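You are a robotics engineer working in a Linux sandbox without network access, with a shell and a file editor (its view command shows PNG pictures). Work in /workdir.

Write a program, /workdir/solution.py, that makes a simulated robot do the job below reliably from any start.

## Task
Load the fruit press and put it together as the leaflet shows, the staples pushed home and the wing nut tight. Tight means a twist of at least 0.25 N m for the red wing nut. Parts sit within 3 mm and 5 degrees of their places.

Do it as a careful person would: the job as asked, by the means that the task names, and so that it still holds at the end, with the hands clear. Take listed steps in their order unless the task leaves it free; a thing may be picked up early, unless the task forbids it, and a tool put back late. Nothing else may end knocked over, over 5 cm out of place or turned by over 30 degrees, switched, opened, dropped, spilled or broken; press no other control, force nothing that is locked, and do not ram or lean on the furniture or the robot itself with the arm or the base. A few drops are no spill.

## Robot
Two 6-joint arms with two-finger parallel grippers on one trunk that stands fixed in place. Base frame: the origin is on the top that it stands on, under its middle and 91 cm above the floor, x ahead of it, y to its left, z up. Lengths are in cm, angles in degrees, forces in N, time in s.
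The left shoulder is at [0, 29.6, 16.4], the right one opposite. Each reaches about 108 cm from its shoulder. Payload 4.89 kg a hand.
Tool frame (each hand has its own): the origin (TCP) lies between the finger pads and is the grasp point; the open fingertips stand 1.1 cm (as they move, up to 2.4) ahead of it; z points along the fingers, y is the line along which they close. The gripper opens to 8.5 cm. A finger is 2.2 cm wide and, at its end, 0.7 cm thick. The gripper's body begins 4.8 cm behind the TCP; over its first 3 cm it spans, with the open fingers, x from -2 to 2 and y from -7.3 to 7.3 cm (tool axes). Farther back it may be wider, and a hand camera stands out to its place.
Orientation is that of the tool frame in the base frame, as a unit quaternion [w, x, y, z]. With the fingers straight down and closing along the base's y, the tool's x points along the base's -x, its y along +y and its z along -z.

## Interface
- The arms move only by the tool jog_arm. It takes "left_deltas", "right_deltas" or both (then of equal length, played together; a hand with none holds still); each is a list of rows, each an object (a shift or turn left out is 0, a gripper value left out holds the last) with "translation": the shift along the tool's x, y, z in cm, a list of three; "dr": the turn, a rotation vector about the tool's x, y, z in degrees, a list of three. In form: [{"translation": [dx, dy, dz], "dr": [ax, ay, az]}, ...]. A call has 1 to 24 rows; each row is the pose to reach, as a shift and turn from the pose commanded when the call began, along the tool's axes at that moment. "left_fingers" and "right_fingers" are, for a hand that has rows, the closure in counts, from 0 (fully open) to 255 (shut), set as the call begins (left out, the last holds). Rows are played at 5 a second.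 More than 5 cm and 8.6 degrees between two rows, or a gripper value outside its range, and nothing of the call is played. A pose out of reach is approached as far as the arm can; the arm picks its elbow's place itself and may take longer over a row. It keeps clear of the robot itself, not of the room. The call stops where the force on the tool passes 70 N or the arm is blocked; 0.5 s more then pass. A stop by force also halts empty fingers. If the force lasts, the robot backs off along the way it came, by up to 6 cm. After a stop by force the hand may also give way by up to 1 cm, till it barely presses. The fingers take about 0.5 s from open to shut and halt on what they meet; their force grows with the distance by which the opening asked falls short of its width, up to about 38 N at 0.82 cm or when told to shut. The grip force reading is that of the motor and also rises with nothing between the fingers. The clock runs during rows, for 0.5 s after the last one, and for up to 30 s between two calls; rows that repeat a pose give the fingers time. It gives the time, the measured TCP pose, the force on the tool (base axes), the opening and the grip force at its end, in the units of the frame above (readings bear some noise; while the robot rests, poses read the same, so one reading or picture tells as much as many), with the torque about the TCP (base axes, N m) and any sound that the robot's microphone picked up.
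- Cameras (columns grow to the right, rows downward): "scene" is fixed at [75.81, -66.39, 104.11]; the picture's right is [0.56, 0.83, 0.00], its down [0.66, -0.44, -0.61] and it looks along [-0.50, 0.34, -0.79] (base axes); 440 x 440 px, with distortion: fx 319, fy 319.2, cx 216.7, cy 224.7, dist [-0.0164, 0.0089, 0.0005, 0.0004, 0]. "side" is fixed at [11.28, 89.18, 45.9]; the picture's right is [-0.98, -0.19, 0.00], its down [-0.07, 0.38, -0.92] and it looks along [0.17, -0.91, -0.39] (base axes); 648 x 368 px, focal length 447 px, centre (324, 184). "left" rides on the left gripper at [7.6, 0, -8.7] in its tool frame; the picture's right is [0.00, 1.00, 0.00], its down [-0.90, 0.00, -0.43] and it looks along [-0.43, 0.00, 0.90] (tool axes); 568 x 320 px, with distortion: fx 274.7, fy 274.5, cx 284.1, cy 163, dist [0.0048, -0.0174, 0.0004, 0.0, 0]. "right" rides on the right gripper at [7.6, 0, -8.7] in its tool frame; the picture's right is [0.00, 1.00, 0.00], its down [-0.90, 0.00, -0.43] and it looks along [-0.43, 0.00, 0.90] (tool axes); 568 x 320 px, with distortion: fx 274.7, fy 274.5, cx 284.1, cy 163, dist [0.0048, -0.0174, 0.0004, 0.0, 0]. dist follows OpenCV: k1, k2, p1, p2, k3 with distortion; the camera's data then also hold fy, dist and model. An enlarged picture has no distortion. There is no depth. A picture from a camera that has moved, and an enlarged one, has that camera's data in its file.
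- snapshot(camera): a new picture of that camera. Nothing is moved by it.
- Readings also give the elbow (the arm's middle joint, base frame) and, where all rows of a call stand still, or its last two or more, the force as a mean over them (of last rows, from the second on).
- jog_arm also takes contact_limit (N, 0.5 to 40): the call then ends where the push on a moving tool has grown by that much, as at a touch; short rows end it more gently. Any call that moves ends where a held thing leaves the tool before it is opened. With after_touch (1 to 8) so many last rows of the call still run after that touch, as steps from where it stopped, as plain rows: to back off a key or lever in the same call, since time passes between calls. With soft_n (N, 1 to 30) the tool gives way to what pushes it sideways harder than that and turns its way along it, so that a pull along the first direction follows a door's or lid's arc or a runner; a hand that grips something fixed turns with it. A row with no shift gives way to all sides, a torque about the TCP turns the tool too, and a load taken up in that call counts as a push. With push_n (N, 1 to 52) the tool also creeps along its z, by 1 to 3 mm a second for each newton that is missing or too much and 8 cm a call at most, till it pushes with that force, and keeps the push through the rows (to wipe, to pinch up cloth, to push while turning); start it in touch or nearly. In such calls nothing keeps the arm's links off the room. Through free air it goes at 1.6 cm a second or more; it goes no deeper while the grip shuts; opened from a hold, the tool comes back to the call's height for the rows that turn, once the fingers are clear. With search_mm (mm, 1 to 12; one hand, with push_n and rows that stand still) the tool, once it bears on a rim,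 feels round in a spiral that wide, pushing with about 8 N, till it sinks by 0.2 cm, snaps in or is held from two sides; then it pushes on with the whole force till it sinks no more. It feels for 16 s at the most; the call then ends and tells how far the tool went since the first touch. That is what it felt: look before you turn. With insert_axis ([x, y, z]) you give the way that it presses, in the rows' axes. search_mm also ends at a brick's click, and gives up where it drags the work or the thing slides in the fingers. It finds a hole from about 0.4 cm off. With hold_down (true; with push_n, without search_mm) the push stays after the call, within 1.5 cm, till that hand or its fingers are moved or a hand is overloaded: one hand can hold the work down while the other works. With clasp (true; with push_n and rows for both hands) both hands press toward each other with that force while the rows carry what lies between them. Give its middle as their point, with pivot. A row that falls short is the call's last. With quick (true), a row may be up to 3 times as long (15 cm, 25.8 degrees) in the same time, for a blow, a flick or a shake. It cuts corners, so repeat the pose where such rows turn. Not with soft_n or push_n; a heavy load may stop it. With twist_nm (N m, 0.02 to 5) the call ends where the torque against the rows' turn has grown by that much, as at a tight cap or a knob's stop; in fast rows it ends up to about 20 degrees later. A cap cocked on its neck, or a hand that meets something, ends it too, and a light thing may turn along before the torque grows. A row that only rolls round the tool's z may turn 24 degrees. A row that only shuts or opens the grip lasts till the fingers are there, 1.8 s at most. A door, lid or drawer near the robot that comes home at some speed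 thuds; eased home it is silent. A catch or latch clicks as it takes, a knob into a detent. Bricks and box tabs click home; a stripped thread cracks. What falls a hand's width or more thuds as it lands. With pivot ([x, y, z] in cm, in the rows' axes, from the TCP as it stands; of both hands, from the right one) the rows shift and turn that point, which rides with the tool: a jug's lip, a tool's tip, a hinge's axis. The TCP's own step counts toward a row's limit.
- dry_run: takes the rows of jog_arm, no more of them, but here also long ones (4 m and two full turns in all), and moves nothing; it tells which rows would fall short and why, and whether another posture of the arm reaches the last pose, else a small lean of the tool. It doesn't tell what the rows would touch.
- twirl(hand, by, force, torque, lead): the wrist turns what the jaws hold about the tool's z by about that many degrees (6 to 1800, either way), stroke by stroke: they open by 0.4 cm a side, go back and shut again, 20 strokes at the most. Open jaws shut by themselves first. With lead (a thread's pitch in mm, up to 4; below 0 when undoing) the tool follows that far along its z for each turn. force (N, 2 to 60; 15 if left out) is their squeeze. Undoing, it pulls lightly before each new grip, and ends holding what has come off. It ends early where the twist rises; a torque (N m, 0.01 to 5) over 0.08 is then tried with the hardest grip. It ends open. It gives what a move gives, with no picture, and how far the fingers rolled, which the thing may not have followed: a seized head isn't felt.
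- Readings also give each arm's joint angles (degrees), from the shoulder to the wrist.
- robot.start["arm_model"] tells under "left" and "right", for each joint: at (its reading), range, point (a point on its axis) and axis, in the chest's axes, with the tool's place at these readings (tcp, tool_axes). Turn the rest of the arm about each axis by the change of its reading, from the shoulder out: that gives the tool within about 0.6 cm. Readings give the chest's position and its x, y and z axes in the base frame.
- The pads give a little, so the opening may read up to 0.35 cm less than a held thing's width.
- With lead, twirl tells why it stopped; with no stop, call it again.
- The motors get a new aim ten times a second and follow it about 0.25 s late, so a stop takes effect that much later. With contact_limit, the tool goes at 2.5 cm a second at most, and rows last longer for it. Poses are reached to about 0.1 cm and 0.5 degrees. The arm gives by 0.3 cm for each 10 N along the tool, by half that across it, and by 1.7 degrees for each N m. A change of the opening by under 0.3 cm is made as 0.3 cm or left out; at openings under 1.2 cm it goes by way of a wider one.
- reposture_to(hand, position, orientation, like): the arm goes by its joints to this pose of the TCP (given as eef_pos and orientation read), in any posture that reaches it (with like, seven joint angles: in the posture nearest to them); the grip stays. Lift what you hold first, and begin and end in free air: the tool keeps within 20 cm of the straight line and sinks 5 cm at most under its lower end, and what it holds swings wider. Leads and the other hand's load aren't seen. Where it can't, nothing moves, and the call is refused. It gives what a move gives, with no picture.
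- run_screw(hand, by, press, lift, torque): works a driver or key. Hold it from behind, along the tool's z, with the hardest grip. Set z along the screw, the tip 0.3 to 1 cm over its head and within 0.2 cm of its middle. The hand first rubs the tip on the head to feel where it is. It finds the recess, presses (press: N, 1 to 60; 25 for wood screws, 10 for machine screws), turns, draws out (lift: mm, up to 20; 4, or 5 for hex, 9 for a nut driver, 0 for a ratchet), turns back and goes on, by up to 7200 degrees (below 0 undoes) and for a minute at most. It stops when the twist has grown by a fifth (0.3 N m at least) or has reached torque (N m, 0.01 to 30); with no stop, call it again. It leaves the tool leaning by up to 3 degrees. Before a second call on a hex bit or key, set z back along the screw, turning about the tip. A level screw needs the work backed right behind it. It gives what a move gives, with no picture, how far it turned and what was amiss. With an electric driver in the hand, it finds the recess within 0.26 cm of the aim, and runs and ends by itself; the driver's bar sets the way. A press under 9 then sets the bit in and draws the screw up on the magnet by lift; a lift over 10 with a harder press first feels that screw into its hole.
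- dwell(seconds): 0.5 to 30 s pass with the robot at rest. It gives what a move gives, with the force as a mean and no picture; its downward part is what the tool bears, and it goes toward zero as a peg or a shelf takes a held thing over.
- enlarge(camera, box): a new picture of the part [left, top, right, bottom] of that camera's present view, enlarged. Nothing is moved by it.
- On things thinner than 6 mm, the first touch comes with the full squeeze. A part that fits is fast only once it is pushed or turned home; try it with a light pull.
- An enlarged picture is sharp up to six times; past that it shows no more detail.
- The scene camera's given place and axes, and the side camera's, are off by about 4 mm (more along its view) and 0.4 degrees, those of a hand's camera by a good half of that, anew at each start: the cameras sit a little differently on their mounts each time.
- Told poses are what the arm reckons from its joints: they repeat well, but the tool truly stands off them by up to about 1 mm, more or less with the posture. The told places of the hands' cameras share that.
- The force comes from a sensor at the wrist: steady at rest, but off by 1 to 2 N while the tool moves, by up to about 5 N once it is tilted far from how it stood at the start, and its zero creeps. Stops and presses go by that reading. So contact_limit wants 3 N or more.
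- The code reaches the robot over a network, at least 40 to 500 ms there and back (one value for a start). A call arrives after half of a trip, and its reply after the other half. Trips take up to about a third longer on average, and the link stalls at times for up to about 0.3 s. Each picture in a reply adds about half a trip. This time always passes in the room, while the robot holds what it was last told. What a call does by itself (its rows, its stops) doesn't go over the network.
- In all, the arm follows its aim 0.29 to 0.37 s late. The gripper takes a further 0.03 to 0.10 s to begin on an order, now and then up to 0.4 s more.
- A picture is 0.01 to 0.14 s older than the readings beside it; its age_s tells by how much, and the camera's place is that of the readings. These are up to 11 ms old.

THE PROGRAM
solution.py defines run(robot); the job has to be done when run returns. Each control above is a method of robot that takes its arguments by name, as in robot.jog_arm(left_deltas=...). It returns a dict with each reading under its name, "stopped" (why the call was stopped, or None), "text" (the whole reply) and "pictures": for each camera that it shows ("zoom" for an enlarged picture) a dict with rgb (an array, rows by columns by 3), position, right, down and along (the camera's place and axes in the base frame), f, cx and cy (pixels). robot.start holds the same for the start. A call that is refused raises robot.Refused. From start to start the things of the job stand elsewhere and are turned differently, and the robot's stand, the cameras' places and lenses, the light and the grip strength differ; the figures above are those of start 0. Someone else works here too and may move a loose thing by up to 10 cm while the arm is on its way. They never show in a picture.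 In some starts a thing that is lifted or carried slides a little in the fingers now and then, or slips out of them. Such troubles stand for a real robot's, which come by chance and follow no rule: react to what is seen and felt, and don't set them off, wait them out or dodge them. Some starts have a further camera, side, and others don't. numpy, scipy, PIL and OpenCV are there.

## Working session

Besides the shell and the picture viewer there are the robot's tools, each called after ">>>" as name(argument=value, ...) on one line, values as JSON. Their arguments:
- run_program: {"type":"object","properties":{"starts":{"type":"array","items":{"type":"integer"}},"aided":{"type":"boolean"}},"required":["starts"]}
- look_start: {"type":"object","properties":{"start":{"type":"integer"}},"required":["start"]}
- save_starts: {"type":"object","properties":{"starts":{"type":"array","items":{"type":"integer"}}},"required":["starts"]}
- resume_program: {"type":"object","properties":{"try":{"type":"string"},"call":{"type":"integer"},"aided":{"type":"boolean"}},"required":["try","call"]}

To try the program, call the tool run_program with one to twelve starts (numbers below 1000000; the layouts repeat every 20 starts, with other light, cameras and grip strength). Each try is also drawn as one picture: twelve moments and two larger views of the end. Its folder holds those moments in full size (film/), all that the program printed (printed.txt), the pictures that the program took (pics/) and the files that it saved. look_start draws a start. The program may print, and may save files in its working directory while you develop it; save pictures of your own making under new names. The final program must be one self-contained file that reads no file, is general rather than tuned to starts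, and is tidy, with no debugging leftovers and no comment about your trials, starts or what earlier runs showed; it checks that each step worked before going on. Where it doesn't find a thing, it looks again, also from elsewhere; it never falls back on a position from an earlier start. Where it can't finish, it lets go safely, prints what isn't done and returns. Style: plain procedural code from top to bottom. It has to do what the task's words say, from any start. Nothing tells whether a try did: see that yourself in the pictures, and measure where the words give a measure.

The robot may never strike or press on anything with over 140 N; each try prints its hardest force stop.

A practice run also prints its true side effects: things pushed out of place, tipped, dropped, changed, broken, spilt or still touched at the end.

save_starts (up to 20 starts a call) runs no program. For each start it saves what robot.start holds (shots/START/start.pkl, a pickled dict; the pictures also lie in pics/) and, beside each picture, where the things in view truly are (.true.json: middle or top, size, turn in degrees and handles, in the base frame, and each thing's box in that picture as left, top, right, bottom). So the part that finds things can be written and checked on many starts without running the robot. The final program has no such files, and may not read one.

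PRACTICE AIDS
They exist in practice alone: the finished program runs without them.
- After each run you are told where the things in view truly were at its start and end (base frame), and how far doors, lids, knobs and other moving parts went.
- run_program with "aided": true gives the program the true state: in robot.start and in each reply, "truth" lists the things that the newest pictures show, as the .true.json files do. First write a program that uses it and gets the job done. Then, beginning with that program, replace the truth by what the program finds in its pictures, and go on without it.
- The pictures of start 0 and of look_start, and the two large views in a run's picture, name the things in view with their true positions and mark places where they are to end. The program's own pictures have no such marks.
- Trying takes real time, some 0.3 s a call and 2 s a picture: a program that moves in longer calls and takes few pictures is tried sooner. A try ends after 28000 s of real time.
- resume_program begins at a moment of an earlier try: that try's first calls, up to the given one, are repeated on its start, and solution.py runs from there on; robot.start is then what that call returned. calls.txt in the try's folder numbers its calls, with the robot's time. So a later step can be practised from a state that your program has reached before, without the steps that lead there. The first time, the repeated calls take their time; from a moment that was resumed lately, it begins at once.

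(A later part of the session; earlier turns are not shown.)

View /workdir/runs/026_start121/film.png

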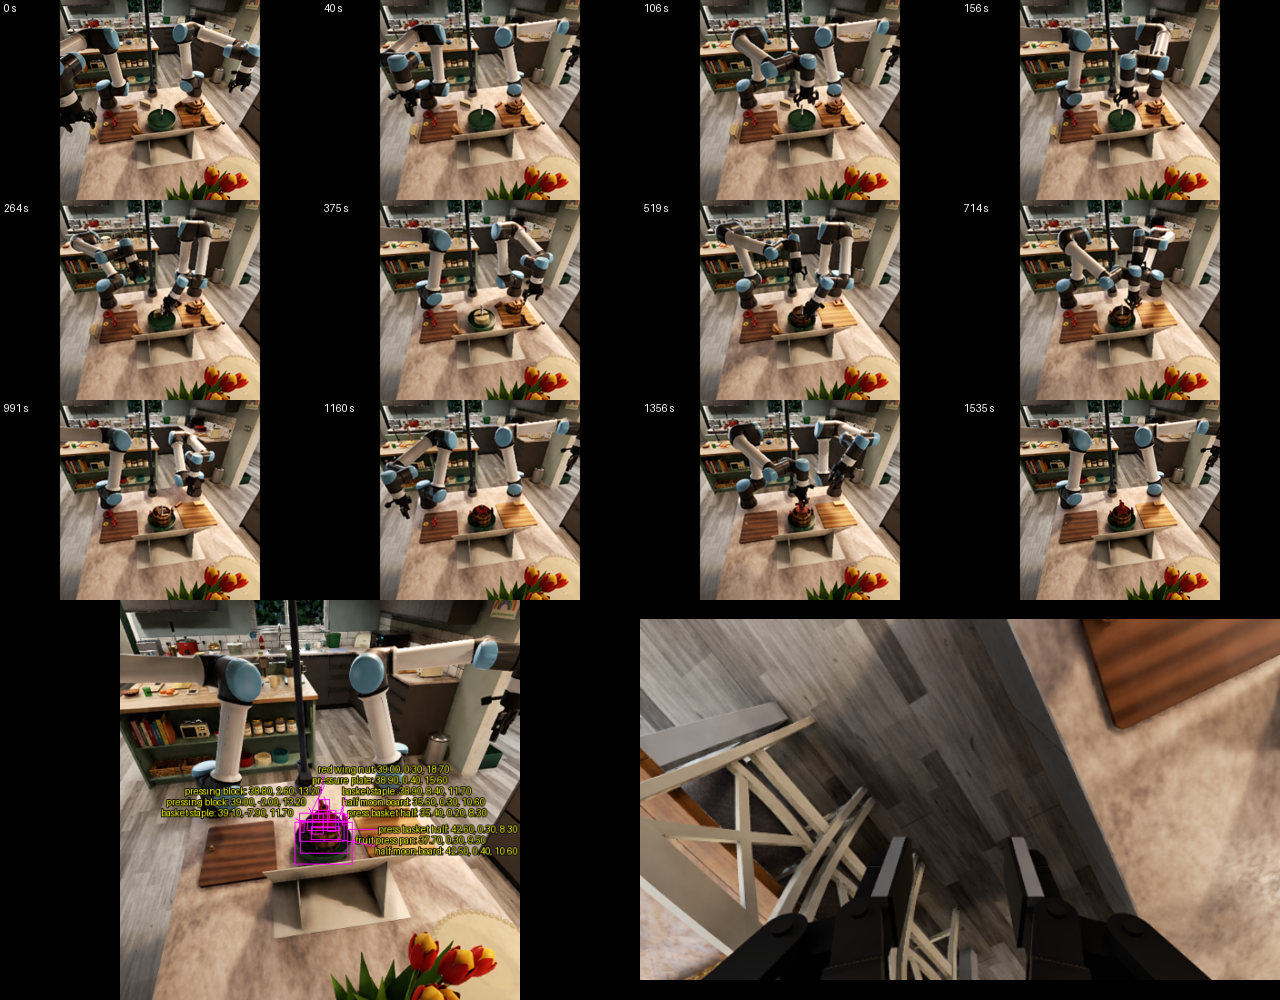

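```bash
cd /workdir && cp solution.py /tmp/solution_026.py && rm -rf /tmp/src_026 && cp -r src /tmp/src_026 && wc -l src/* && cat src/10_geometry.py src/20_shapes.py src/30_robot.py
```

```text
    56 src/10_geometry.py
   170 src/20_shapes.py
   126 src/30_robot.py
   166 src/40_vision.py
   133 src/45_finding.py
   245 src/50_motion.py
   333 src/55_looking.py
   331 src/60_planning.py
   362 src/70_handling.py
   216 src/80_job.py
  2138 total
"""Loads the fruit press and puts it together in the order of its leaflet.

Lengths are in cm, angles in degrees, forces in N; poses are 4 x 4 matrices in the base frame.
The press frame has its origin under the spindle, x along the basket's seam and the spout at -y.
"""
import cv2
import numpy as np
from numpy.linalg import inv, norm
from scipy.spatial.transform import Rotation


# ---------------------------------------------------------------- poses

def frame(axes=np.eye(3), origin=(0, 0, 0)):
    pose = np.eye(4)
    pose[:3, :3], pose[:3, 3] = axes, origin
    return pose


def shift(x=0.0, y=0.0, z=0.0):
    return frame(origin=(x, y, z))


def turn(x=0.0, y=0.0, z=0.0):
    """The pose that is turned by this rotation vector."""
    return frame(cv2.Rodrigues(np.radians([x, y, z]).astype(float))[0])


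def rotation_vector(pose):
    return Rotation.from_matrix(pose[:3, :3]).as_rotvec(degrees=True)


def moved(pose, points):
    return np.asarray(points, float) @ pose[:3, :3].T + pose[:3, 3]


def unit(vectors):
    return vectors / (norm(vectors, axis=-1, keepdims=True) + 1e-9)


def yaw_of(pose):
    return np.degrees(np.arctan2(pose[1, 0] - pose[0, 1], pose[0, 0] + pose[1, 1]))


def tilt_of(pose):
    return np.degrees(np.arccos(np.clip(pose[2, 2], -1, 1)))


def wrapped(angle, period=360.0):
    return (angle + period / 2) % period - period / 2


def turned_about(pose, point, vector):
    """The pose after a turn by a rotation vector (base axes) about a point."""
    return shift(*point) @ turn(*vector) @ shift(*-np.asarray(point)) @ pose


# ---------------------------------------------------------------- shapes
# A shape holds convex solids (rows of face planes) and samples of its edges (rows of point,
# direction, the normals of both faces, 1 where the edge shows only as an outline, and its rounding).

def arc(radius, first=0.0, last=360.0, count=24, centre=(0, 0)):
    angles = np.radians(np.linspace(first, last, count, endpoint=last - first != 360))
    return np.c_[np.cos(angles), np.sin(angles)] * radius + centre


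def rectangle(x0, x1, y0, y1):
    return np.array([[x0, y0], [x1, y0], [x1, y1], [x0, y1]], float)


def segment(radius, flat, count=13):
    angle = np.degrees(np.arcsin(flat / radius))
    return arc(radius, angle, 180 - angle, count)


def side_normals(outline):
    along = unit(np.roll(outline, -1, axis=0) - outline)
    return np.c_[along[:, 1], -along[:, 0], np.zeros(len(outline))]


def solid(outline, low, high):
    normals = side_normals(outline)
    sides = np.c_[normals, -(normals[:, :2] * outline).sum(1)]
    return np.vstack([sides, [0, 0, 1, -high], [0, 0, -1, low]])


def edge(start, end, first, second, outline_only=0, spacing=0.4):
    start, end = np.array(start, float), np.array(end, float)
    count = max(1, int(round(norm(end - start) / spacing)))
    points = start + (end - start) * ((np.arange(count) + 0.5) / count)[:, None]
    return np.c_[points, np.tile(np.r_[unit(end - start), first, second, outline_only, 0], (count, 1))]


def rim(outline, height, facing=1, closed=True, spacing=0.4):
    """The edges of an outline at one height, between a level face and the sides."""
    pairs = zip(outline, np.roll(outline, -1, axis=0), side_normals(outline))
    rows = [edge([*a, height], [*b, height], (0, 0, facing), n, 0, spacing) for a, b, n in pairs]
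    return np.vstack(rows if closed else rows[:-1])


def uprights(outline, low, high, spacing=0.4):
    normals = side_normals(outline)
    corners = zip(outline, np.roll(normals, 1, axis=0), normals)
    return np.vstack([edge([*p, low], [*p, high], a, b, a @ b > 0.8, spacing) for p, a, b in corners])


def prism(outline, low, high, spacing=0.4):
    edges = [rim(outline, high, 1, True, spacing), rim(outline, low, -1, True, spacing), uprights(outline, low, high, spacing)]
    return {'solids': [solid(outline, low, high)], 'edges': np.vstack(edges)}


def rounded(shape, radius):
    shape['edges'][:, 13] = radius
    shape['edges'][:, 12] = np.maximum(shape['edges'][:, 12], radius > 0.15)
    return shape


def marks(*edges):
    return {'solids': [], 'edges': np.vstack(edges)}


def bulk(*solids):
    return {'solids': list(solids), 'edges': np.zeros((0, 14))}


def hole(radius, height, centre=(0, 0), count=16):
    edges = rim(arc(radius, count=count, centre=centre), height, spacing=0.3)
    edges[:, 9:12] = (0, 0, 1)
    return marks(edges)


def placed(pose, shape):
    edges = shape['edges'].copy()
    edges[:, :3] = moved(pose, edges[:, :3])
    for column in (3, 6, 9):
        edges[:, column:column + 3] = edges[:, column:column + 3] @ pose[:3, :3].T
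    return {'solids': [planes @ inv(pose) for planes in shape['solids']], 'edges': edges}


def depth_outside(planes, points):
    """How far the points are outside a convex solid at least; negative inside it."""
    return (points @ planes[:, :3].T + planes[:, 3]).max(-1)


def joined(*shapes):
    """One shape from several, without the edges that are buried in it."""
    solids = [planes for shape in shapes for planes in shape['solids']]
    edges = np.vstack([shape['edges'] for shape in shapes])
    for planes in solids:
        edges = edges[depth_outside(planes, edges[:, :3]) > -0.08]
    low, high = edges[:, :3].min(0), edges[:, :3].max(0)
    return {'solids': solids, 'edges': edges, 'middle': (low + high) / 2, 'reach': norm(high - low) / 2}


def slab(length, width, corner):
    """The outline of a rectangle with round corners."""
    x, y = length / 2 - corner, width / 2 - corner
    return np.vstack([arc(corner, 90 * i, 90 * i + 90, 3, centre) for i, centre in enumerate([(x, y), (-x, y), (-x, -y), (x, -y)])])


FLOOR, SPINDLE_TOP, SPINDLE_RADIUS = 4.0, 19.0, 0.8
PAN_RADIUS, PAN_RIM = 10.83, 5.52
WALL_INNER, WALL_OUTER, WALL_TOP = 6.23, 6.91, 8.5
LUG_X, LUG_Y, LUG_TOP = 8.2, 1.1, 7.47
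PIN_LENGTH = 2.2
BOARD_TOP = 1.2
ACROSS_X = frame([[0, 0, 1], [1, 0, 0], [0, 1, 0]])


def pan_shape():
    outer, inner = arc(PAN_RADIUS + 0.02, count=48), arc(PAN_RADIUS - 0.5, count=48)
    ring = [hole(radius, FLOOR + 0.38, count=48) for radius in (7.21, 7.65)]
    wall = [solid(np.vstack([arc(PAN_RADIUS, a, a + 22.5, 2), arc(PAN_RADIUS - 0.4, a, a + 22.5, 2)[::-1]]), FLOOR, PAN_RIM)
            for a in np.arange(0, 360, 22.5)]
    tabs = [marks(rim(rectangle(a, b, -0.13, 0.13), FLOOR + 0.4, spacing=0.15)) for a, b in ((6.0, 7.2), (-7.2, -6.0))]
    spout = [edge((x, -11.2, 3.6), (x, -12.8, 3.6), (0, 0, 1), (0, 0, 1), 0, 0.2) for x in (-0.55, 0.55)]
    spindle = arc(SPINDLE_RADIUS + 0.015, count=16)
    return joined(bulk(solid(arc(PAN_RADIUS, count=16), 0, FLOOR), *wall, solid(rectangle(-0.6, 0.6, -13.3, -10), 1.5, 3.6)),
                  marks(rim(outer, PAN_RIM, spacing=0.7), rim(inner, PAN_RIM, spacing=0.7), *spout), *ring, *tabs,
                  bulk(solid(spindle, FLOOR, SPINDLE_TOP - 0.15)), marks(uprights(spindle, FLOOR + 0.5, SPINDLE_TOP - 0.3, 0.5)),
                  hole(0.63, SPINDLE_TOP), marks(edge((-1, 0, 0), (1, 0, 0), (0, 0, -1), (0, 0, -1))))


def half_shape():
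    inner, outer, hoop = segment(WALL_INNER + 0.02, 0.35, 17), segment(WALL_OUTER + 0.02, 0.37, 17), segment(7.08, 0.4, 17)
    wall = np.vstack([outer, inner[::-1]])
    staves = [solid(np.array([hoop[i], hoop[i + 2], inner[i + 2], inner[i]]), 0, WALL_TOP) for i in range(0, 16, 2)]
    hoops = np.vstack([rim(hoop, height, closed=False, spacing=0.6) for height in (1.48, 3.05, 6.0, 7.55)])
    hoops[:, 6:9] = hoops[:, 9:12]
    gaps = []
    for i in range(2, 16, 2):
        inward = np.r_[-unit(inner[i]), 0]
        gaps += [edge([*inner[i], WALL_TOP], [*outer[i], WALL_TOP], (0, 0, 1), (0, 0, 1), 0, 0.3),
                 edge([*inner[i], 0.3], [*inner[i], WALL_TOP - 0.3], inward, inward, 0, 1.0)]
    lugs = []
    for x in (-LUG_X, LUG_X):
        lugs += [prism(arc(0.75, count=16, centre=(x, LUG_Y)), 5.93, LUG_TOP), hole(0.35, LUG_TOP, (x, LUG_Y), 10)]
    return joined(bulk(*staves), marks(rim(wall, WALL_TOP), rim(wall, 0, -1), uprights(wall, 0, WALL_TOP), hoops, *gaps), *lugs)


def leaflet_shape():
    """A card that leans back on a stand."""
    profile, facing = np.array([[-9.65, 0], [9.65, 0], [4.5, 26.5]]), (0, -0.88, 0.47)
    card = [(-21, -9.65, 0), (21, -9.65, 0), (21, 4.5, 26.5), (-21, 4.5, 26.5)]
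    edges = [edge(a, b, facing, np.negative(facing), 0, 1.0) for a, b in zip(card, card[1:] + card[:1])]
    return joined(marks(*edges, rim(rectangle(-21, 21, -9.6, 9.65), 0.1, spacing=1.0)),
                  bulk(solid(profile, -21, 21) @ inv(ACROSS_X)))


SHAPES = {
    'pan': pan_shape(),
    'bag': joined(rounded(prism(segment(5.74, 1.02), 0, 5.18), 0.14)),
    'half': half_shape(),
    'staple': joined(rounded(prism(rectangle(-0.5, 0.5, -1.8, 1.8), PIN_LENGTH, 4.8, 0.2), 0.28),
                     *[prism(arc(0.3, count=12, centre=(0, y)), 0, PIN_LENGTH, 0.25) for y in (-LUG_Y, LUG_Y)]),
    'moon': joined(prism(segment(6.02, 0.91), 0, 1.17), rounded(prism(rectangle(-4.02, 4.02, 2.5, 3.84), 1.17, 2.77), 0.1)),
    'block': joined(rounded(prism(rectangle(-1.1, 1.1, -4.3, 4.3), 0, 2.4), 0.14)),
    'plate': joined(prism(arc(4.34, count=32), 0, 0.8), prism(arc(1.73), 0.8, 2.38), hole(0.87, 2.38)),
    'washer': joined(prism(arc(1.83), 0, 0.39), hole(0.89, 0.39)),
    'nut': joined(prism(arc(1.83, count=8), 0, 2.98), hole(0.83, 2.98, count=12),
                  *[rounded(prism(rectangle(x, x + 3.3, -0.7, 0.7), 1.2, 2.98), 0.4) for x in (1.5, -4.8)]),
    'board': {**joined(prism(slab(27, 29, 1.3), 0, BOARD_TOP, 0.8)), 'solids': [solid(slab(27, 29, 1.3), -9, BOARD_TOP)]},
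    'holder': joined(prism(rectangle(-2.1, 2.1, -2.5, 2.5), -0.4, PIN_LENGTH, 0.8)),
    'leaflet': leaflet_shape(),
    'unseen': joined(prism(rectangle(14, 90, -70, 70), 0, 20, 50), prism(rectangle(56, 90, -32, 32), 20, 29, 50)),
}

# ---------------------------------------------------------------- the robot's body

SIDE = {'left': -1, 'right': 1}
OTHER = {'left': 'right', 'right': 'left'}
SHOULDER = {}
JOINT_RANGE = np.array([[-168, -90, 12, -62, 20, -172], [168, 108, 161, 268, 160, 172]])
ELBOW_FOLDED = 158.3
OPEN = 8.53
DOWN = turn(y=180)
CAMERA = frame(np.array([[0, 1, 0], [-0.9028, 0, -0.43], [-0.43, 0, 0.9028]]).T, (7.6, 0, -8.68))
POLE = joined(prism(arc(4.6, count=10), 0, 7.5, 1.5), prism(rectangle(-8, 8.2, -2.8, 2.8), 7, 10.5, 1.0),
              placed(shift(0, 0, 9) @ turn(y=-17), prism(arc(2.6, count=8), 0, 70, 2.0)))
COLLAR_RADIUS = 10.0
COLLAR = joined(prism(arc(COLLAR_RADIUS, count=20), 3.3, 6.3, 1.0))
GRIPPERS = {}


def joints_for(hand, tool):
    """The joint angles that give this pose with the elbow up, or None."""
    side, pointing = SIDE[hand], tool[:3, 2]
    wrist = tool[:3, 3] - 24.2 * pointing - SHOULDER[hand]
    if np.hypot(*wrist[:2]) < 15:
        return None
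    heading = np.arctan2(wrist[1], wrist[0]) - np.arcsin(side * 13.4 / np.hypot(*wrist[:2]))
    ahead, leftward = np.array([np.cos(heading), np.sin(heading), 0]), np.array([-np.sin(heading), np.cos(heading), 0])
    link = unit(np.cross(pointing, leftward))
    out, up = (wrist - 10 * link) @ ahead, wrist[2] - 10 * link[2]
    cosine = (out ** 2 + up ** 2 - 42.5 ** 2 - 39.2 ** 2) / (2 * 42.5 * 39.2)
    if abs(cosine) > 1:
        return None
    elbow = np.arccos(cosine)
    lift = np.arctan2(out, up) - np.arctan2(39.2 * np.sin(elbow), 42.5 + 39.2 * cosine)
    pitch = wrapped(lift + elbow - np.arctan2(link @ ahead, link[2]), 2 * np.pi) + np.pi / 2
    return np.degrees([side * heading, lift, elbow, pitch, np.pi / 2 - side * np.arcsin(pointing @ leftward),
                       -side * np.arctan2(-link @ tool[:3, 1], -link @ tool[:3, 0])])


def allowed(joints, spare=0):
    return joints is not None and (joints > JOINT_RANGE[0] + spare).all() and (joints < JOINT_RANGE[1] - spare).all()


def link_poses(hand, joints):
    side = SIDE[hand]
    column = shift(*SHOULDER[hand]) @ turn(z=side * joints[0])
    upper = column @ turn(y=joints[1])
    fore = upper @ shift(z=42.5) @ turn(y=joints[2])
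    wrist = fore @ shift(z=39.2) @ turn(y=-joints[3])
    tool = wrist @ shift(10, 13.4 * side) @ turn(x=side * (90 - joints[4])) @ shift(z=-24.2) @ turn(z=-side * joints[5]) @ DOWN
    return column, upper, fore, wrist, tool


def arm_balls(hand, joints):
    """Balls (x, y, z, radius) that fill the arm: its base and upper arm, its forearm, and its wrist."""
    side = SIDE[hand]
    column, upper, fore, wrist, tool = link_poses(hand, joints)

    def balls(pose, radius, points):
        return np.c_[moved(pose, points), np.full(len(points), radius)]

    inner = [balls(column, 7.6, [(0, 0, -16)]), balls(column, 6.2, [(0, 0, -10), (0, 0, -6), (0, 0, -2), (0, 0, 2)]),
             balls(upper, 6.3, [(0, side * y, z) for y in (7, 11, 15) for z in (0, 42.5)]),
             balls(upper, 5.4, [(0, side * 13.8, z) for z in np.arange(4, 41, 4)])]
    middle = [balls(fore, 6.0, [(0, side, 0)]), balls(fore, 4.2, [(0, side * 0.7, z) for z in np.arange(4, 40, 3.5)])]
    outer = [balls(wrist, 4.3, [(0, -side, 0), (0, side * 6, 0), (-1, side * 13.4, 0), (4, side * 13.4, 0)]),
             balls(tool, 4.3, [(0, 0, z) for z in (-26, -22, -18, -15)])]
    return np.vstack(inner), np.vstack(middle), np.vstack(outer)


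def fingertip(gap):
    """How far the fingertips stand ahead of the TCP at this opening."""
    return np.sqrt(5.71 ** 2 - (gap / 2 - 0.5) ** 2) - 3.26


def gripper_shape(gap):
    key = round(float(min(gap, OPEN)), 1)
    if key not in GRIPPERS:
        pad, tip, angle = key / 2, fingertip(key), 0.8 * (1 - key / OPEN)
        knuckle_y, knuckle_z = 3.2 + 3.3 * np.cos(angle) + 0.37 * np.sin(angle), 3.3 * np.sin(angle) - 0.37 * np.cos(angle) - 8.4
        finger = [(pad, tip), (pad + 0.7, tip), (pad + 1.25, tip - 1.1), (pad + 1.4, tip - 3.8), (pad, tip - 3.8)]
        links = [(pad, tip - 3.9), (pad + 1.5, tip - 3.8), (pad + 3.1, tip - 4.3), (knuckle_y + 0.7, knuckle_z + 0.3),
                 (knuckle_y + 0.5, knuckle_z - 0.8), (3.2, -9.0)]
        knee = [(pad + 0.1, tip - 4.6), (pad + 1.3, tip - 5.3), (1.9, -8.0), (0.6, -7.4)]
        pieces = [prism(rectangle(-2, 2, -2.4, 2.4), -9.8, -4.8, 0.8), prism(arc(4.0, count=12), -14.2, -9.4, 1.0),
                  prism(rectangle(-5.7, -2, -1.8, 1.8), -11.6, -7.6, 0.8)]
        for outline, width in ((finger, 1.1), (links, 1.45), (knee, 1.95)):
            for mirror in (1, -1):
                hull = cv2.convexHull(np.float32(outline) * np.float32([mirror, 1]))[:, 0].astype(float)
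                pieces.append(placed(ACROSS_X, prism(hull, -width, width, 0.5)))
        GRIPPERS[key] = joined(*pieces, prism(rectangle(6.5, 10.3, -2.3, 2.3), -12.4, -7.9, 0.8))
    return GRIPPERS[key]


def distance_to(shape, pose, points, radii=0.0, limit=3.0):
    """The least distance from a shape to balls or points, counted up to a limit."""
    local, radii = moved(inv(pose), points), np.broadcast_to(radii, len(points))
    near = norm(local - shape['middle'], axis=1) < shape['reach'] + limit + radii
    if not near.any():
        return limit
    return min(limit, *[(depth_outside(planes, local[near]) - radii[near]).min() for planes in shape['solids']])


def distance_between(shape, pose, things, limit=3.0):
    """The least distance from a shape to other things, given as pairs of shape and pose."""
    points, middle, least = moved(pose, shape['edges'][:, :3]), moved(pose, shape['middle']), limit
    for other, place in things:
        if norm(moved(place, other['middle']) - middle) < shape['reach'] + other['reach'] + least:
            least = distance_to(other, place, points, limit=least)
            least = distance_to(shape, pose, moved(place, other['edges'][:, :3]), limit=least)
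    return least


def ball_distance(first, second):
    return (norm(first[:, None, :3] - second[:, :3], axis=2) - first[:, None, 3] - second[:, 3]).min()


def body_room(hand, joints, gap, other_joints, other_gap=OPEN):
    """How far this arm keeps from itself, the pole and the other arm; negative where its joints don't allow it."""
    if not allowed(joints):
        return -9.0
    inner, middle, outer = arm_balls(hand, joints)
    others, other_hand = np.vstack(arm_balls(OTHER[hand], other_joints)), (gripper_shape(other_gap), link_poses(OTHER[hand], other_joints)[4])
    moving, around, tool = np.vstack([middle, outer, inner[-10:]]), np.vstack([inner, middle, others]), link_poses(hand, joints)[4]
    return min((ELBOW_FOLDED - joints[2]) / 2, ball_distance(outer, inner), ball_distance(moving, others) - 1,
               distance_to(*other_hand, moving[:, :3], moving[:, 3] + 1), distance_to(gripper_shape(gap), tool, around[:, :3], around[:, 3]),
               distance_between(gripper_shape(gap), tool, [other_hand]), distance_to(POLE, np.eye(4), inner[:, :3], inner[:, 3]))
```

```bash
cd /workdir && cat src/40_vision.py src/45_finding.py
```

```text
# ---------------------------------------------------------------- pictures and edge fitting

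MOUNT = {'left': np.eye(4), 'right': np.eye(4)}
STEP = np.float32(1 / 4000)


def view_of(picture, hand, blockers=()):
    """A picture without distortion, with its camera; blockers are solids that may hide things in it."""
    rgb, f = picture['rgb'], float(picture['f'])
    centre = np.array([picture['cx'], picture['cy']]) - 0.5
    if 'dist' in picture:
        given = np.array([[f, 0, centre[0]], [0, picture.get('fy', f), centre[1]], [0, 0, 1]])
        wanted = np.array([[f, 0, centre[0]], [0, f, centre[1]], [0, 0, 1]])
        maps = cv2.initUndistortRectifyMap(given, np.array(picture['dist'], float), None, wanted, rgb.shape[1::-1], cv2.CV_32FC1)
        rgb = cv2.remap(rgb, *maps, cv2.INTER_CUBIC, borderMode=cv2.BORDER_REPLICATE)
    left, _, right = np.linalg.svd(np.c_[picture['right'], picture['down'], picture['along']])
    return {'hand': hand, 'told': frame(left @ right, picture['position']), 'f': f, 'centre': centre, 'rgb': rgb,
            'slopes': {}, 'blockers': list(blockers)}


def tones_of(view, blur):
    """The picture's brightness and two colour contrasts, on a scale that shade doesn't change."""
    red, green, blue = np.moveaxis(np.log(view['rgb'].astype(np.float32) + 20), 2, 0)
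    return cv2.GaussianBlur(np.dstack([(red + green + blue) / 3, 1.5 * (red - green), 1.2 * (green - blue)]), (0, 0), blur)


def camera_of(view):
    return view['told'] @ MOUNT[view['hand']]


def projected(view, points):
    local = moved(inv(camera_of(view)), points)
    depth = np.maximum(local[..., 2], 0.5)
    return local[..., :2] * (view['f'] / depth)[..., None] + view['centre'], depth


def in_picture(view, pixels, border=3):
    return ((pixels > border) & (pixels < np.array(view['rgb'].shape[1::-1]) - 1 - border)).all(-1)


def sampled(image, pixels):
    return cv2.remap(image, pixels.astype(np.float32), None, cv2.INTER_LINEAR, borderMode=cv2.BORDER_REPLICATE)


def slopes_of(view, blur):
    """The tones' slopes along columns and rows, scaled so that a sharp step reads its own height in STEP units."""
    level = int(np.clip(round(2 * np.log2(max(blur, 1.0))), 0, 6))
    if level not in view['slopes']:
        sigma = 2 ** (level / 2)
        soft, scale = tones_of(view, sigma), 2.5 * np.hypot(sigma, 1.0) / 8 / STEP
        view['slopes'][level] = [cv2.Sobel(soft, -1, 1 - i, i, scale=scale).round().astype(np.int16) for i in (0, 1)]
    return view['slopes'][level]


def hidden(points, eye, solids):
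    """Which points have one of the solids between them and the eye."""
    towards = eye - points
    starts = points + 0.2 * unit(towards)
    found = np.zeros(len(points), bool)
    for planes in solids:
        offset = starts @ planes[:, :3].T + planes[:, 3] + 0.04
        speed = towards @ planes[:, :3].T
        crossing = -offset / np.where(np.abs(speed) < 1e-9, 1e-9, speed)
        enter = np.where(speed < 0, crossing, 0).max(1)
        leave = np.where(speed >= 0, crossing, 1).min(1)
        found |= np.maximum(enter, 0) < np.minimum(leave, 1)
    return found


def facing_edges(shape, eye):
    """The edges of a shape that show from an eye, given in the shape's frame."""
    edges = shape['edges']
    towards = unit(eye - edges[:, :3])
    first, second = (edges[:, 6:9] * towards).sum(1), (edges[:, 9:12] * towards).sum(1)
    shown = np.where(edges[:, 12] > 0, first * second < 0, np.maximum(first, second) > 0.05)
    shown &= np.abs((edges[:, 3:6] * towards).sum(1)) < 0.97
    if len(shape['solids']) > 1:
        shown[shown] = ~hidden(edges[shown, :3], eye, shape['solids'])
    corner, beside = edges[:, 6:9] + edges[:, 9:12], unit(np.cross(edges[:, 3:6], towards))
    outward = np.where((first * second < 0)[:, None], beside * np.sign((beside * corner).sum(1))[:, None], unit(corner))
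    inset = corner / (1 + (edges[:, 6:9] * edges[:, 9:12]).sum(1, keepdims=True))
    return np.c_[edges[:, :3] + edges[:, 13:] * (outward - inset), edges[:, 3:]][shown]


def visible_edges(shape, pose, view, blockers):
    eye = camera_of(view)[:3, 3]
    edges = facing_edges(shape, moved(inv(pose), eye))
    points = moved(pose, edges[:, :3])
    inside = in_picture(view, projected(view, points)[0])
    edges, points = edges[inside], points[inside]
    ray = moved(pose, shape['middle']) + np.linspace(0, 1, 40)[:, None] * (eye - moved(pose, shape['middle']))
    near = [planes for planes in list(blockers) + view['blockers'] if depth_outside(planes, ray).min() < shape['reach']]
    return edges[~hidden(points, eye, near)]


def edge_matches(view, pose, edges, span):
    """Looks across each edge sample for the picture's edge, up to span cm to either side.

    Gives the offsets (cm), their strengths (0 to 1), the points, and the direction in which each point has to move.
    """
    points = moved(pose, edges[:, :3])
    pixels, depth = projected(view, points)
    along = unit(projected(view, points + 0.05 * edges[:, 3:6] @ pose[:3, :3].T)[0] - pixels)
    across = np.c_[-along[:, 1], along[:, 0]]
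    scale = view['f'] / depth
    reach = np.maximum(span * scale, 2.0)
    steps = np.linspace(-1, 1, 21)
    probes = pixels[:, None] + (reach[:, None] * steps)[..., None] * across[:, None]
    by_column, by_row = (STEP * sampled(slope, probes) for slope in slopes_of(view, 0.16 * np.median(reach)))
    rise = norm(by_column * across[:, None, :1] + by_row * across[:, None, 1:], axis=2)
    drift = norm(by_column * along[:, None, :1] + by_row * along[:, None, 1:], axis=2)
    clean = np.maximum(rise - 1.2 * drift, 0)[:, 1:-1]
    strength = clean ** 2 / (clean ** 2 + 0.09 ** 2) * ((rise[:, 1:-1] >= rise[:, :-2]) & (rise[:, 1:-1] > rise[:, 2:]))
    best = (strength * (clean + 0.1) ** 0.3 * np.exp(-1.5 * steps[1:-1] ** 2)).argmax(1)
    rows = np.arange(len(best))
    before, peak, after = (rise[rows, best + i] for i in range(3))
    fine = np.clip(0.5 * (before - after) / np.minimum(before - 2 * peak + after, -1e-6), -0.5, 0.5)
    offset = (steps[best + 1] + 0.1 * fine) * reach / scale
    direction = np.c_[across, -(across * (pixels - view['centre'])).sum(1) / view['f']] @ camera_of(view)[:3, :3].T
    return offset, strength[rows, best], points, direction


LOOSE = np.array([3, 3, 3, 30, 30, 30.0])
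LEVEL = np.array([3, 3, 0.001, 0.01, 0.01, 30.0])
SPANS = (1.0, 0.7, 0.5, 0.35, 0.25, 0.18, 0.15)


def fitted(shape, pose, views, blockers=(), slack=LOOSE, spans=SPANS, axes=np.eye(3), calibrate=False):
    """Moves a shape until its edges lie on those in the views; gives the pose and how well they agree (0 to 1).

    slack is how far it may well be off, in shifts and turns along the given axes. With calibrate, the mounts
    of the hands' cameras are fitted along with it.
    """
    hands = sorted({view['hand'] for view in views}) if calibrate else []
    slack = np.concatenate([slack] + [np.full(6, 0.5)] * len(hands))
    total = np.zeros(len(slack))
    for number, span in enumerate(spans):
        if number % 3 == 0:
            shown = [(view, visible_edges(shape, pose, view, blockers)) for view in views]
        middle = moved(pose, shape['middle'])
        offsets, strengths, rows = [np.zeros(0)], [np.zeros(0)], [np.zeros((0, len(slack)))]
        for view, edges in shown:
            if len(edges) < 4:
                continue
            offset, strength, points, direction = edge_matches(view, pose, edges, span)
            row = np.zeros((len(offset), len(slack)))
            row[:, :6] = np.c_[direction @ axes, np.radians(np.cross(points - middle, direction) @ axes)]
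            if calibrate:
                camera, column = camera_of(view), 6 + 6 * hands.index(view['hand'])
                lever = np.cross(points - camera[:3, 3], direction)
                row[:, column:column + 6] = -np.c_[direction @ camera[:3, :3], np.radians(lever @ camera[:3, :3])]
            offsets.append(offset), strengths.append(strength), rows.append(row)
        offset, strength, row = np.concatenate(offsets), np.concatenate(strengths), np.vstack(rows)
        step = np.zeros(len(slack))
        for scale in (span, 0.5 * span, 0.3 * span):
            weight = strength / (1 + ((offset - row @ step) / scale) ** 2) ** 2 / span ** 2
            normal = row.T @ (row * weight[:, None]) + np.diag(slack ** -2.0)
            step = np.linalg.solve(normal, row.T @ (weight * offset) - total / slack ** 2)
        total += step
        pose = shift(*axes @ step[:3]) @ turned_about(pose, middle, axes @ step[3:6])
        for i, hand in enumerate(hands):
            MOUNT[hand] = MOUNT[hand] @ shift(*step[6 + 6 * i:9 + 6 * i]) @ turn(*step[9 + 6 * i:12 + 6 * i])
    agreement = strength * np.exp(-((offset - row @ step) / 0.12) ** 2)
    return pose, agreement.sum() / (len(agreement) + 15)



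# ---------------------------------------------------------------- finding things in wide views

CELL, BINS, RIM = np.array([0.4, 0.4, 0.6]), 8, 60

# Hue with its spread, and the range of saturation.
COLOURS = {'green': (132, 30, 0.3, 3), 'pale': (61, 15, 0.33, 0.7), 'wood': (48, 14, 0.55, 1.3), 'brown': (35, 10, 0.6, 1.4),
           'red': (8, 16, 0.9, 4), 'yellow': (72, 14, 0.7, 3), 'any': (0, 9999, -1, 9)}

# How many there are, their colour, the angle after which they repeat, how far they may lean, and how they can lie.
KINDS = {
    'pan': (1, 'green', 360, 0, [turn()]),
    'board': (2, 'any', 180, 0, [turn()]),
    'plate': (1, 'red', 0, 30, [turn(), turn(x=180)]),
    'nut': (1, 'red', 180, 15, [turn(), turn(x=180), turn(x=90), turn(x=-90)]),
    'washer': (1, 'yellow', 0, 15, [turn()]),
    'staple': (2, 'red', 360, 0, [turn(), turn(y=90), turn(x=90), turn(x=180)]),
    'moon': (2, 'wood', 360, 30, [turn(), turn(x=180), turn(x=90)]),
    'bag': (2, 'pale', 360, 30, [turn(), turn(x=90), turn(x=-90)]),
    'half': (2, 'wood', 360, 30, [turn(), turn(x=-90), turn(x=90)]),
    'block': (2, 'brown', 180, 15, [turn(), turn(y=90), turn(x=90)]),
}


def likeness(tones, colour):
    hue, spread, low, high = COLOURS[colour]
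    off = wrapped(np.degrees(np.arctan2(tones[..., 2], tones[..., 1])) - hue) / spread
    saturation = np.hypot(tones[..., 1], tones[..., 2])
    return np.clip(1 + np.minimum(saturation - low, high - saturation) / (0.25 * abs(low)), 0, 1) / (1 + off ** 4)


def cue_maps(view):
    """For each pixel: how near it is to an edge in each level direction and in any, and how like each colour it is (0 to 255)."""
    by_column, by_row = (STEP * slope for slope in slopes_of(view, 1.0))
    xx, yy, xy = (by_column ** 2).sum(2), (by_row ** 2).sum(2), (by_column * by_row).sum(2)
    rise, angle = np.hypot(xx - yy, 2 * xy) ** 0.5, np.arctan2(2 * xy, xx - yy) / 2
    pixels = np.dstack(np.meshgrid(*map(np.arange, rise.shape[::-1])))
    across = np.dstack([np.cos(angle), np.sin(angle)])
    crest = (rise >= sampled(rise, pixels + across)) & (rise >= sampled(rise, pixels - across))
    strength = crest * rise ** 3 / (rise ** 3 + 0.11 ** 3)
    normal = np.dstack([across, -(across * (pixels - view['centre'])).sum(2) / view['f']]) @ camera_of(view)[:3, :3].T
    heading = np.degrees(np.arctan2(normal[..., 1], normal[..., 0]))
    maps = np.dstack([strength * np.clip(1.5 - np.abs(wrapped(heading - 180 * b / BINS, 180)) / 20, 0, 1) for b in range(BINS)])
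    maps = cv2.GaussianBlur(cv2.dilate(maps.astype(np.float32), np.ones((3, 3))), (0, 0), 1.1)
    maps = np.maximum(maps - 0.7 * cv2.blur(maps.mean(2), (15, 15))[..., None], 0)
    tones = tones_of(view, 0.8)
    return [cv2.convertScaleAbs(cue * view['free'], alpha=255)
            for cue in (*np.moveaxis(maps, 2, 0), maps.max(2), *[likeness(tones, colour) for colour in COLOURS])]


def cue_volume(views, corner=(0, -62, 0), size=(76, 124, 12.6)):
    """By height, cue and place in a box, over the table unless given: how well the views agree on that cue there (0 to 255)."""
    *cells, layers = (size / CELL).round().astype(int)
    total, share = np.zeros((layers, BINS + 1 + len(COLOURS), *cells), np.uint16), 256 // max(len(views), 16)
    for view in views:
        maps = cue_maps(view)
        lens = np.array([[view['f'], 0, view['centre'][0]], [0, view['f'], view['centre'][1]], [0, 0, 1]])
        for layer in range(layers):
            warp = (lens @ inv(camera_of(view))[:3] @ frame(np.diag(CELL), corner) @ shift(z=layer))[:, [1, 0, 3]]
            places = np.tensordot(warp, [*np.indices(cells)[::-1], np.ones(cells)], 1)
            pixels = cv2.convertMaps(*np.float32(np.clip(places[:2] / np.maximum(places[2], 1), -9, 9999)), cv2.CV_16SC2)
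            weight = np.uint16(np.clip((75 - places[2]) / 25, 0, 1) * (places[2] > 5) * share)
            for cue, sums in zip(maps, total[layer]):
                sums += weight * cv2.remap(cue, *pixels, cv2.INTER_LINEAR)
    cues = np.zeros((*total.shape[:2], cells[0] + 2 * RIM, cells[1] + 2 * RIM), np.uint8)
    for layer, sums in zip(cues, total):
        layer[:, RIM:-RIM, RIM:-RIM] = sums / (sums[-1] / np.float32(255) + share / 2)
    return {'cues': cues, 'corner': np.array(corner, float), 'cells': tuple(cells)}


def cells_of(volume, points):
    """The row, column and layer of the volume in which each point lies."""
    cells = ((points - volume['corner']) / CELL).round().astype(int) + (RIM, RIM, 0)
    return np.clip(cells, 0, np.array(volume['cues'].shape)[[2, 3, 0]] - 1)


def colour_cue(kind):
    return BINS + 1 + list(COLOURS).index(KINDS[kind][1])


def upper_edges(shape, pose, count):
    """Some edges that show from above, and points on the faces just inside them."""
    edges = placed(pose, {'solids': [], 'edges': facing_edges(shape, moved(inv(pose), (0, 0, 200)))})['edges']
    edges = edges[(np.maximum(edges[:, 8], edges[:, 11]) > 0.5) & (edges[:, 2] < edges[:, 2].min() + 9)]
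    edges = edges[np.linspace(0, len(edges) - 1, min(len(edges), count)).astype(int)]
    return edges, edges[:, :3] - 0.35 * unit((edges[:, 6:9] + edges[:, 9:12]) * (1, 1, 0))


def postures(kind, rest, floors=()):
    """The ways in which a kind may lie so and lean, before its turn about the vertical: on the table, or else at these heights."""
    shape, lean = SHAPES[kind], 30 if len(floors) else KINDS[kind][3]
    leans = [turn(*xy) for angle in range(15, lean + 1, 15) for xy in arc(angle, count=4 + angle // 5)]
    bases = {'staple': (0, BOARD_TOP, 1.6), 'washer': (0, BOARD_TOP, 2.0), 'pan': (0,), 'board': (0,)}.get(kind, (0, BOARD_TOP))
    for leaning, base in [(turn(), base) for base in floors or bases] + [(leaning, base) for leaning in leans for base in floors or [0]]:
        pose = leaning @ rest @ shift(*-shape['middle'])
        yield shift(z=base - moved(pose, shape['edges'][:, :3])[:, 2].min()) @ pose, 1 - tilt_of(leaning) / 400


def summed(volume, points, cues):
    """For each place of the volume, the mean of the cues at these points around it."""
    (rows, columns), total = volume['cells'], np.zeros(volume['cells'], np.uint16)
    for (i, j, layer), cue in zip(cells_of(volume, points + volume['corner'] * (1, 1, 0)), np.broadcast_to(cues, len(points))):
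        total += volume['cues'][layer, cue, i:i + rows, j:j + columns]
    return total.astype(np.float32) / np.float32(255 * len(points))


def likely_poses(volume, kind, count, rest, floors=()):
    """The poses at which a kind agrees best with the volume: a few for each of the best places."""
    shape, poses, maps = SHAPES[kind], [], []
    for posture, odds in postures(kind, rest, floors):
        edges, inside = upper_edges(shape, posture, int(30 + 4 * shape['reach']))
        best, best_yaw = np.zeros((2, *volume['cells']), np.float32)
        for yaw in np.arange(0, KINDS[kind][2] or 1, 9 if shape['reach'] < 12 else 3):
            bins = ((np.degrees(np.arctan2(edges[:, 3], -edges[:, 4])) + yaw) * BINS / 180).round().astype(int) % BINS
            score = summed(volume, moved(turn(z=yaw), edges[:, :3]), np.where(np.abs(edges[:, 5]) < 0.6, bins, BINS))
            score *= 0.25 + summed(volume, moved(turn(z=yaw), inside[::3]), colour_cue(kind))
            np.copyto(best_yaw, yaw, where=score > best)
            np.maximum(best, score, out=best)
        poses.append((posture, best_yaw))
        maps.append(best * odds)
    maps, found = np.array(maps), []
    overall = maps.max(0)
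    for _ in range(count):
        i, j = np.unravel_index(overall.argmax(), overall.shape)
        first = np.maximum((i - 5, j - 5), 0)
        around, group = maps[:, first[0]:i + 6, first[1]:j + 6], []
        for number in np.argsort(-around.max((1, 2)))[:3 + len(floors)]:
            cell = first + np.unravel_index(around[number].argmax(), around.shape[1:])
            group.append(shift(*volume['corner'][:2] + cell * CELL[:2]) @ turn(z=poses[number][1][tuple(cell)]) @ poses[number][0])
        found.append(group)
        overall[max(i - 7, 0):i + 8, max(j - 7, 0):j + 8] = 0
    return found
```

```bash
cd /workdir && cat src/50_motion.py
```

```text
# ---------------------------------------------------------------- moving

READING = {}
THINGS = {}
HELD = {}
BEYOND = joined(prism(rectangle(78, 130, -90, 90), 0, 120, 200))
LOW_AIR = joined(prism(rectangle(14, 90, -62, 62), 0, 8.0, 50))
LEAFLET_AIR = joined(placed(ACROSS_X, prism(np.array([[-11.5, 0], [12, 0], [12, 28], [3.5, 28]]), -22.5, 22.5, 3.0)))


class Trouble(Exception):
    """A step didn't go as it should; it may be tried again after a new look round."""


class Setback(Trouble):
    """A step has to be done again, but all is known."""


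def noted(reply):
    READING.update({key: value for key, value in reply.items() if key != 'pictures'})
    for hand, held in HELD.items():
        THINGS[held['name']]['pose'] = tool_pose(hand) @ held['pose']
    return reply


def tool_pose(hand):
    w, x, y, z = READING[hand + '_orientation']
    return frame(Rotation.from_quat([x, y, z, w]).as_matrix(), READING[hand + '_eef_pos'])


def joints_now(hand):
    return np.delete(np.array(READING[hand + '_joint angles'], float), 2)


def gap_now(hand):
    return float(np.clip(READING[hand + '_finger_gap'], 0, OPEN))


def obstacles(left_out=None):
    """Shapes and poses of the robot's pole, the collars round its arms' feet, the room beyond the work, and all things but one."""
    fixed = [(POLE, np.eye(4)), (BEYOND, np.eye(4))] + [(COLLAR, shift(*point[:2])) for point in SHOULDER.values()]
    return fixed + [(SHAPES[thing['kind']], thing['pose']) for name, thing in THINGS.items() if name != left_out]


def kept_clear(left_out=None):
    """The obstacles, and the air that a travelling arm leaves over the table and round the leaflet."""
    around = [(LEAFLET_AIR, THINGS['leaflet']['pose'])] if 'leaflet' in THINGS else []
    return obstacles(left_out) + [(LOW_AIR, np.eye(4))] + around


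def solids_of(things):
    return [planes @ inv(pose) for shape, pose in things for planes in shape['solids']]


def hand_room(tool, gap, things, load=None):
    """How far the gripper and its load (shape and pose in the tool frame) keep from the table and the things."""
    room = 3.0
    for shape, pose in [(gripper_shape(gap), tool)] + ([(load[0], tool @ load[1])] if load else []):
        room = min(moved(pose, shape['edges'][:, :3])[:, 2].min(), distance_between(shape, pose, things, room))
    return room


def arm_room(hand, joints, gap, things, other_joints, load=None, other_gap=OPEN):
    """How far the arm keeps from the table and the things, and arm and load from the robot itself."""
    room = body_room(hand, joints, gap, other_joints, other_gap)
    if room < 0:
        return room
    balls = np.vstack(arm_balls(hand, joints)[1:])
    if load:
        own = np.vstack([arm_balls(hand, joints)[0], *arm_balls(OTHER[hand], other_joints)])
        pose, other_hand = link_poses(hand, joints)[4] @ load[1], (gripper_shape(other_gap), link_poses(OTHER[hand], other_joints)[4])
        room = distance_between(load[0], pose, [other_hand], distance_to(load[0], pose, own[:, :3], own[:, 3], room))
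    return min(room, (balls[:, 2] - balls[:, 3]).min(),
               *[distance_to(shape, pose, balls[:, :3], balls[:, 3], room) for shape, pose in things])


def room_at(hand, joints, gap, things, load=None):
    room = arm_room(hand, joints, gap, things, joints_now(OTHER[hand]), load, gap_now(OTHER[hand]))
    return min(room, hand_room(link_poses(hand, joints)[4], gap, things, load))


def load_of(hand):
    return (SHAPES[THINGS[HELD[hand]['name']]['kind']], HELD[hand]['pose']) if hand in HELD else None


def line(start, end, step=4.5, angle=8.0):
    """Poses along the straight way from one pose to another."""
    way, vector = end[:3, 3] - start[:3, 3], rotation_vector(inv(start) @ end)
    count = int(max(1, np.ceil(norm(way) / step), np.ceil(norm(vector) / angle)))
    return [shift(*way * part) @ start @ turn(*vector * part) for part in np.arange(1, count + 1) / count]


def rows_for(base, poses):
    steps = [inv(base) @ pose for pose in poses]
    return [{'translation': step[:3, 3].tolist(), 'dr': rotation_vector(step).tolist()} for step in steps]


def in_reach(robot, hand, poses):
    return 'fall short' not in robot.dry_run(**{hand + '_deltas': rows_for(tool_pose(hand), poses)})['text']


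def play(robot, hand, poses, gap=None, **options):
    """Takes the tool through the poses; gives the reason for a stop, or None."""
    if gap is not None:
        options[hand + '_fingers'] = int(np.clip(round(255 * (1 - gap / OPEN)), 0, 255))
    poses = [tool_pose(hand), *poses]
    for first in range(1, len(poses), 20):
        options[hand + '_deltas'] = rows_for(poses[first - 1], poses[first:first + 20])
        reply = noted(robot.jog_arm(**options))
        if reply['stopped'] or any('out of reach' in key for key in reply):
            return reply['stopped'] or 'out of reach'
    return None


def glide(robot, hand, goal, step=3.0, **options):
    return play(robot, hand, line(tool_pose(hand), goal, step) + [goal], **options)


def set_fingers(robot, hand, gap):
    play(robot, hand, [tool_pose(hand)] * 3, gap)
    return gap_now(hand)


def joint_way(hand, stations):
    """Joint angles along straight joint moves through the stations, close enough to serve as rows."""
    fine = [a + (b - a) * part for a, b in zip(stations, stations[1:])
            for part in np.linspace(0, 1, int(np.abs(b - a).max() / 0.7) + 2)[1:]]
    way, last, before = [], link_poses(hand, stations[0])[4], stations[0]
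    for joints in fine:
        if len(line(last, link_poses(hand, joints)[4], 4.6, 8.0)) > 1 or np.abs(joints - (way or stations[:1])[-1]).max() > 12:
            way.append(before)
            last = link_poses(hand, before)[4]
        before = joints
    return way + [stations[-1]]


def searched_way(hand, first, last, clear, passable):
    """Joint stations from first to last, or None: a tree of clear moves grows from either end, by the shortest detours first."""
    dice, trees = np.random.default_rng(int(READING['time'])), [[[first]], [[last]]]
    vias = first + (last - first) * dice.uniform(-0.1, 1.1, (700, 1))
    vias += dice.normal(size=(700, 6)) * (25, 14, 14, 18, 12, 35) * dice.uniform(0.2, 1.3, (700, 1))

    def length(a, b):
        return norm((link_poses(hand, a)[4] - link_poses(hand, b)[4])[:3, 3]) + 0.2 * norm((a - b) * (1, 1, 1, 1, 1, 0.4))

    for via in sorted(vias, key=lambda via: length(first, via) + length(via, last)):
        if via[2] < 30 or link_poses(hand, via)[4][2, 2] > 0.2 or not clear(via):
            continue
        ways = []
        for tree in trees:
            nearest = sorted(tree, key=lambda way: norm((way[-1] - via) * (1, 1, 1, 0.5, 0.5, 0.2)))[:2]
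            ways.append(next((way + [via] for way in sorted(nearest, key=len) if passable([way[-1], via])), None))
            tree += ways[-1:] if ways[-1] else []
        if all(ways):
            stations = ways[0] + ways[1][-2::-1]
            for i in range(len(stations) - 2, 0, -1):
                if len(stations) > 3 and passable([stations[i - 1], stations[i + 1]]):
                    del stations[i]
            return stations
    return None


def route(hand, goal, gap, search=False, unusual=False):
    """Poses that take the hand to the goal clear of everything and above all that is loose, or None.

    With search, it looks further when the usual ways are barred; with unusual, it leaves those out.
    """
    start, things, load = tool_pose(hand), kept_clear(HELD.get(hand, {}).get('name')), load_of(hand)
    first, last = joints_now(hand), joints_for(hand, goal)
    if last is None:
        return None
    ends = [(pose[:3, 3], room_at(hand, joints, gap, things, load)) for pose, joints in ((start, first), (goal, last))]

    def raised(pose, height):
        return joints_for(hand, shift(z=max(0, height - pose[2, 3])) @ pose)

    def clear(joints):
        point = link_poses(hand, joints)[4][:3, 3]
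        needed = min(2.0, *[room - 0.15 + 0.15 * norm(point - end) for end, room in ends])
        return room_at(hand, joints, gap, things, load) >= needed

    def passable(stations):
        way = joint_way(hand, stations)
        return all(clear(joints) for joints in way[2::4] + way[::4] + way[1::2])

    detours = [[]] + [[raised(start, height), raised(goal, height)] for height in (18, 24, 30, 36, 43)]
    for height in (32, 42):
        hub = np.array([(first[0] + last[0]) / 2, -5, 88 - height / 2, 83 - height / 2, 90, (first[5] + last[5]) / 2])
        detours.append([raised(start, height), hub, raised(goal, height)])
        detours.append([raised(start, height), np.r_[first[0], hub[1:]], np.r_[last[0], hub[1:]], raised(goal, height)])
    ways = ([first, *detour, last] for detour in detours if not unusual and all(joints is not None for joints in detour))
    stations = next(filter(passable, ways), None) or (search and searched_way(hand, first, last, clear, passable))
    return [link_poses(hand, joints)[4] for joints in joint_way(hand, stations)] if stations else None


def travel(robot, hand, goal, gap=None):
    """Moves the hand through free air; where it is halted, it backs up a little and takes another way."""
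    for attempt in range(3):
        poses = route(hand, goal, gap or gap_now(hand), True, attempt > 0)
        if poses is None:
            raise Trouble('there is no clear way for the %s arm' % hand)
        poses.insert(0, tool_pose(hand))
        stopped = play(robot, hand, poses[1:] + poses[-1:], gap)
        if stopped and stopped != 'out of reach':
            raise Trouble(stopped)
        if stopped:
            nearest = min(range(len(poses)), key=lambda row: len(line(tool_pose(hand), poses[row], 0.2, 0.5)))
            glide(robot, hand, poses[max(nearest - 1, 0)])
            continue
        for _ in range(3):
            if norm((goal - tool_pose(hand))[:3, 3]) > 0.15:
                noted(robot.dwell(seconds=0.5))
                glide(robot, hand, goal)
        if norm((goal - tool_pose(hand))[:3, 3]) < 0.6:
            return
    raise Trouble('the %s arm fell short' % hand)


def arrives(robot, hand, goal, gap=None):
    """Like travel, where there is another choice if the hand doesn't get there."""
    try:
        travel(robot, hand, goal, gap)
    except Trouble as trouble:
        print(trouble)
        return False
    return True


def parked_joints(heading):
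    return np.array([-heading, -20, 100, 80, 90, -heading / 2])


def parked_pose(hand, heading):
    return link_poses(hand, parked_joints(heading))[4]


def park(robot, hand, heading=60):
    """Takes an arm out of the way; the other one first, if that bars it."""
    other, joints = OTHER[hand], parked_joints(heading)
    if np.abs(joints_now(hand) - joints)[:3].max() < 3:
        return
    if body_room(hand, joints, OPEN, joints_now(other)) < 2 or not arrives(robot, hand, parked_pose(hand, heading)):
        travel(robot, other, parked_pose(other, 60))
        travel(robot, hand, parked_pose(hand, heading))
```

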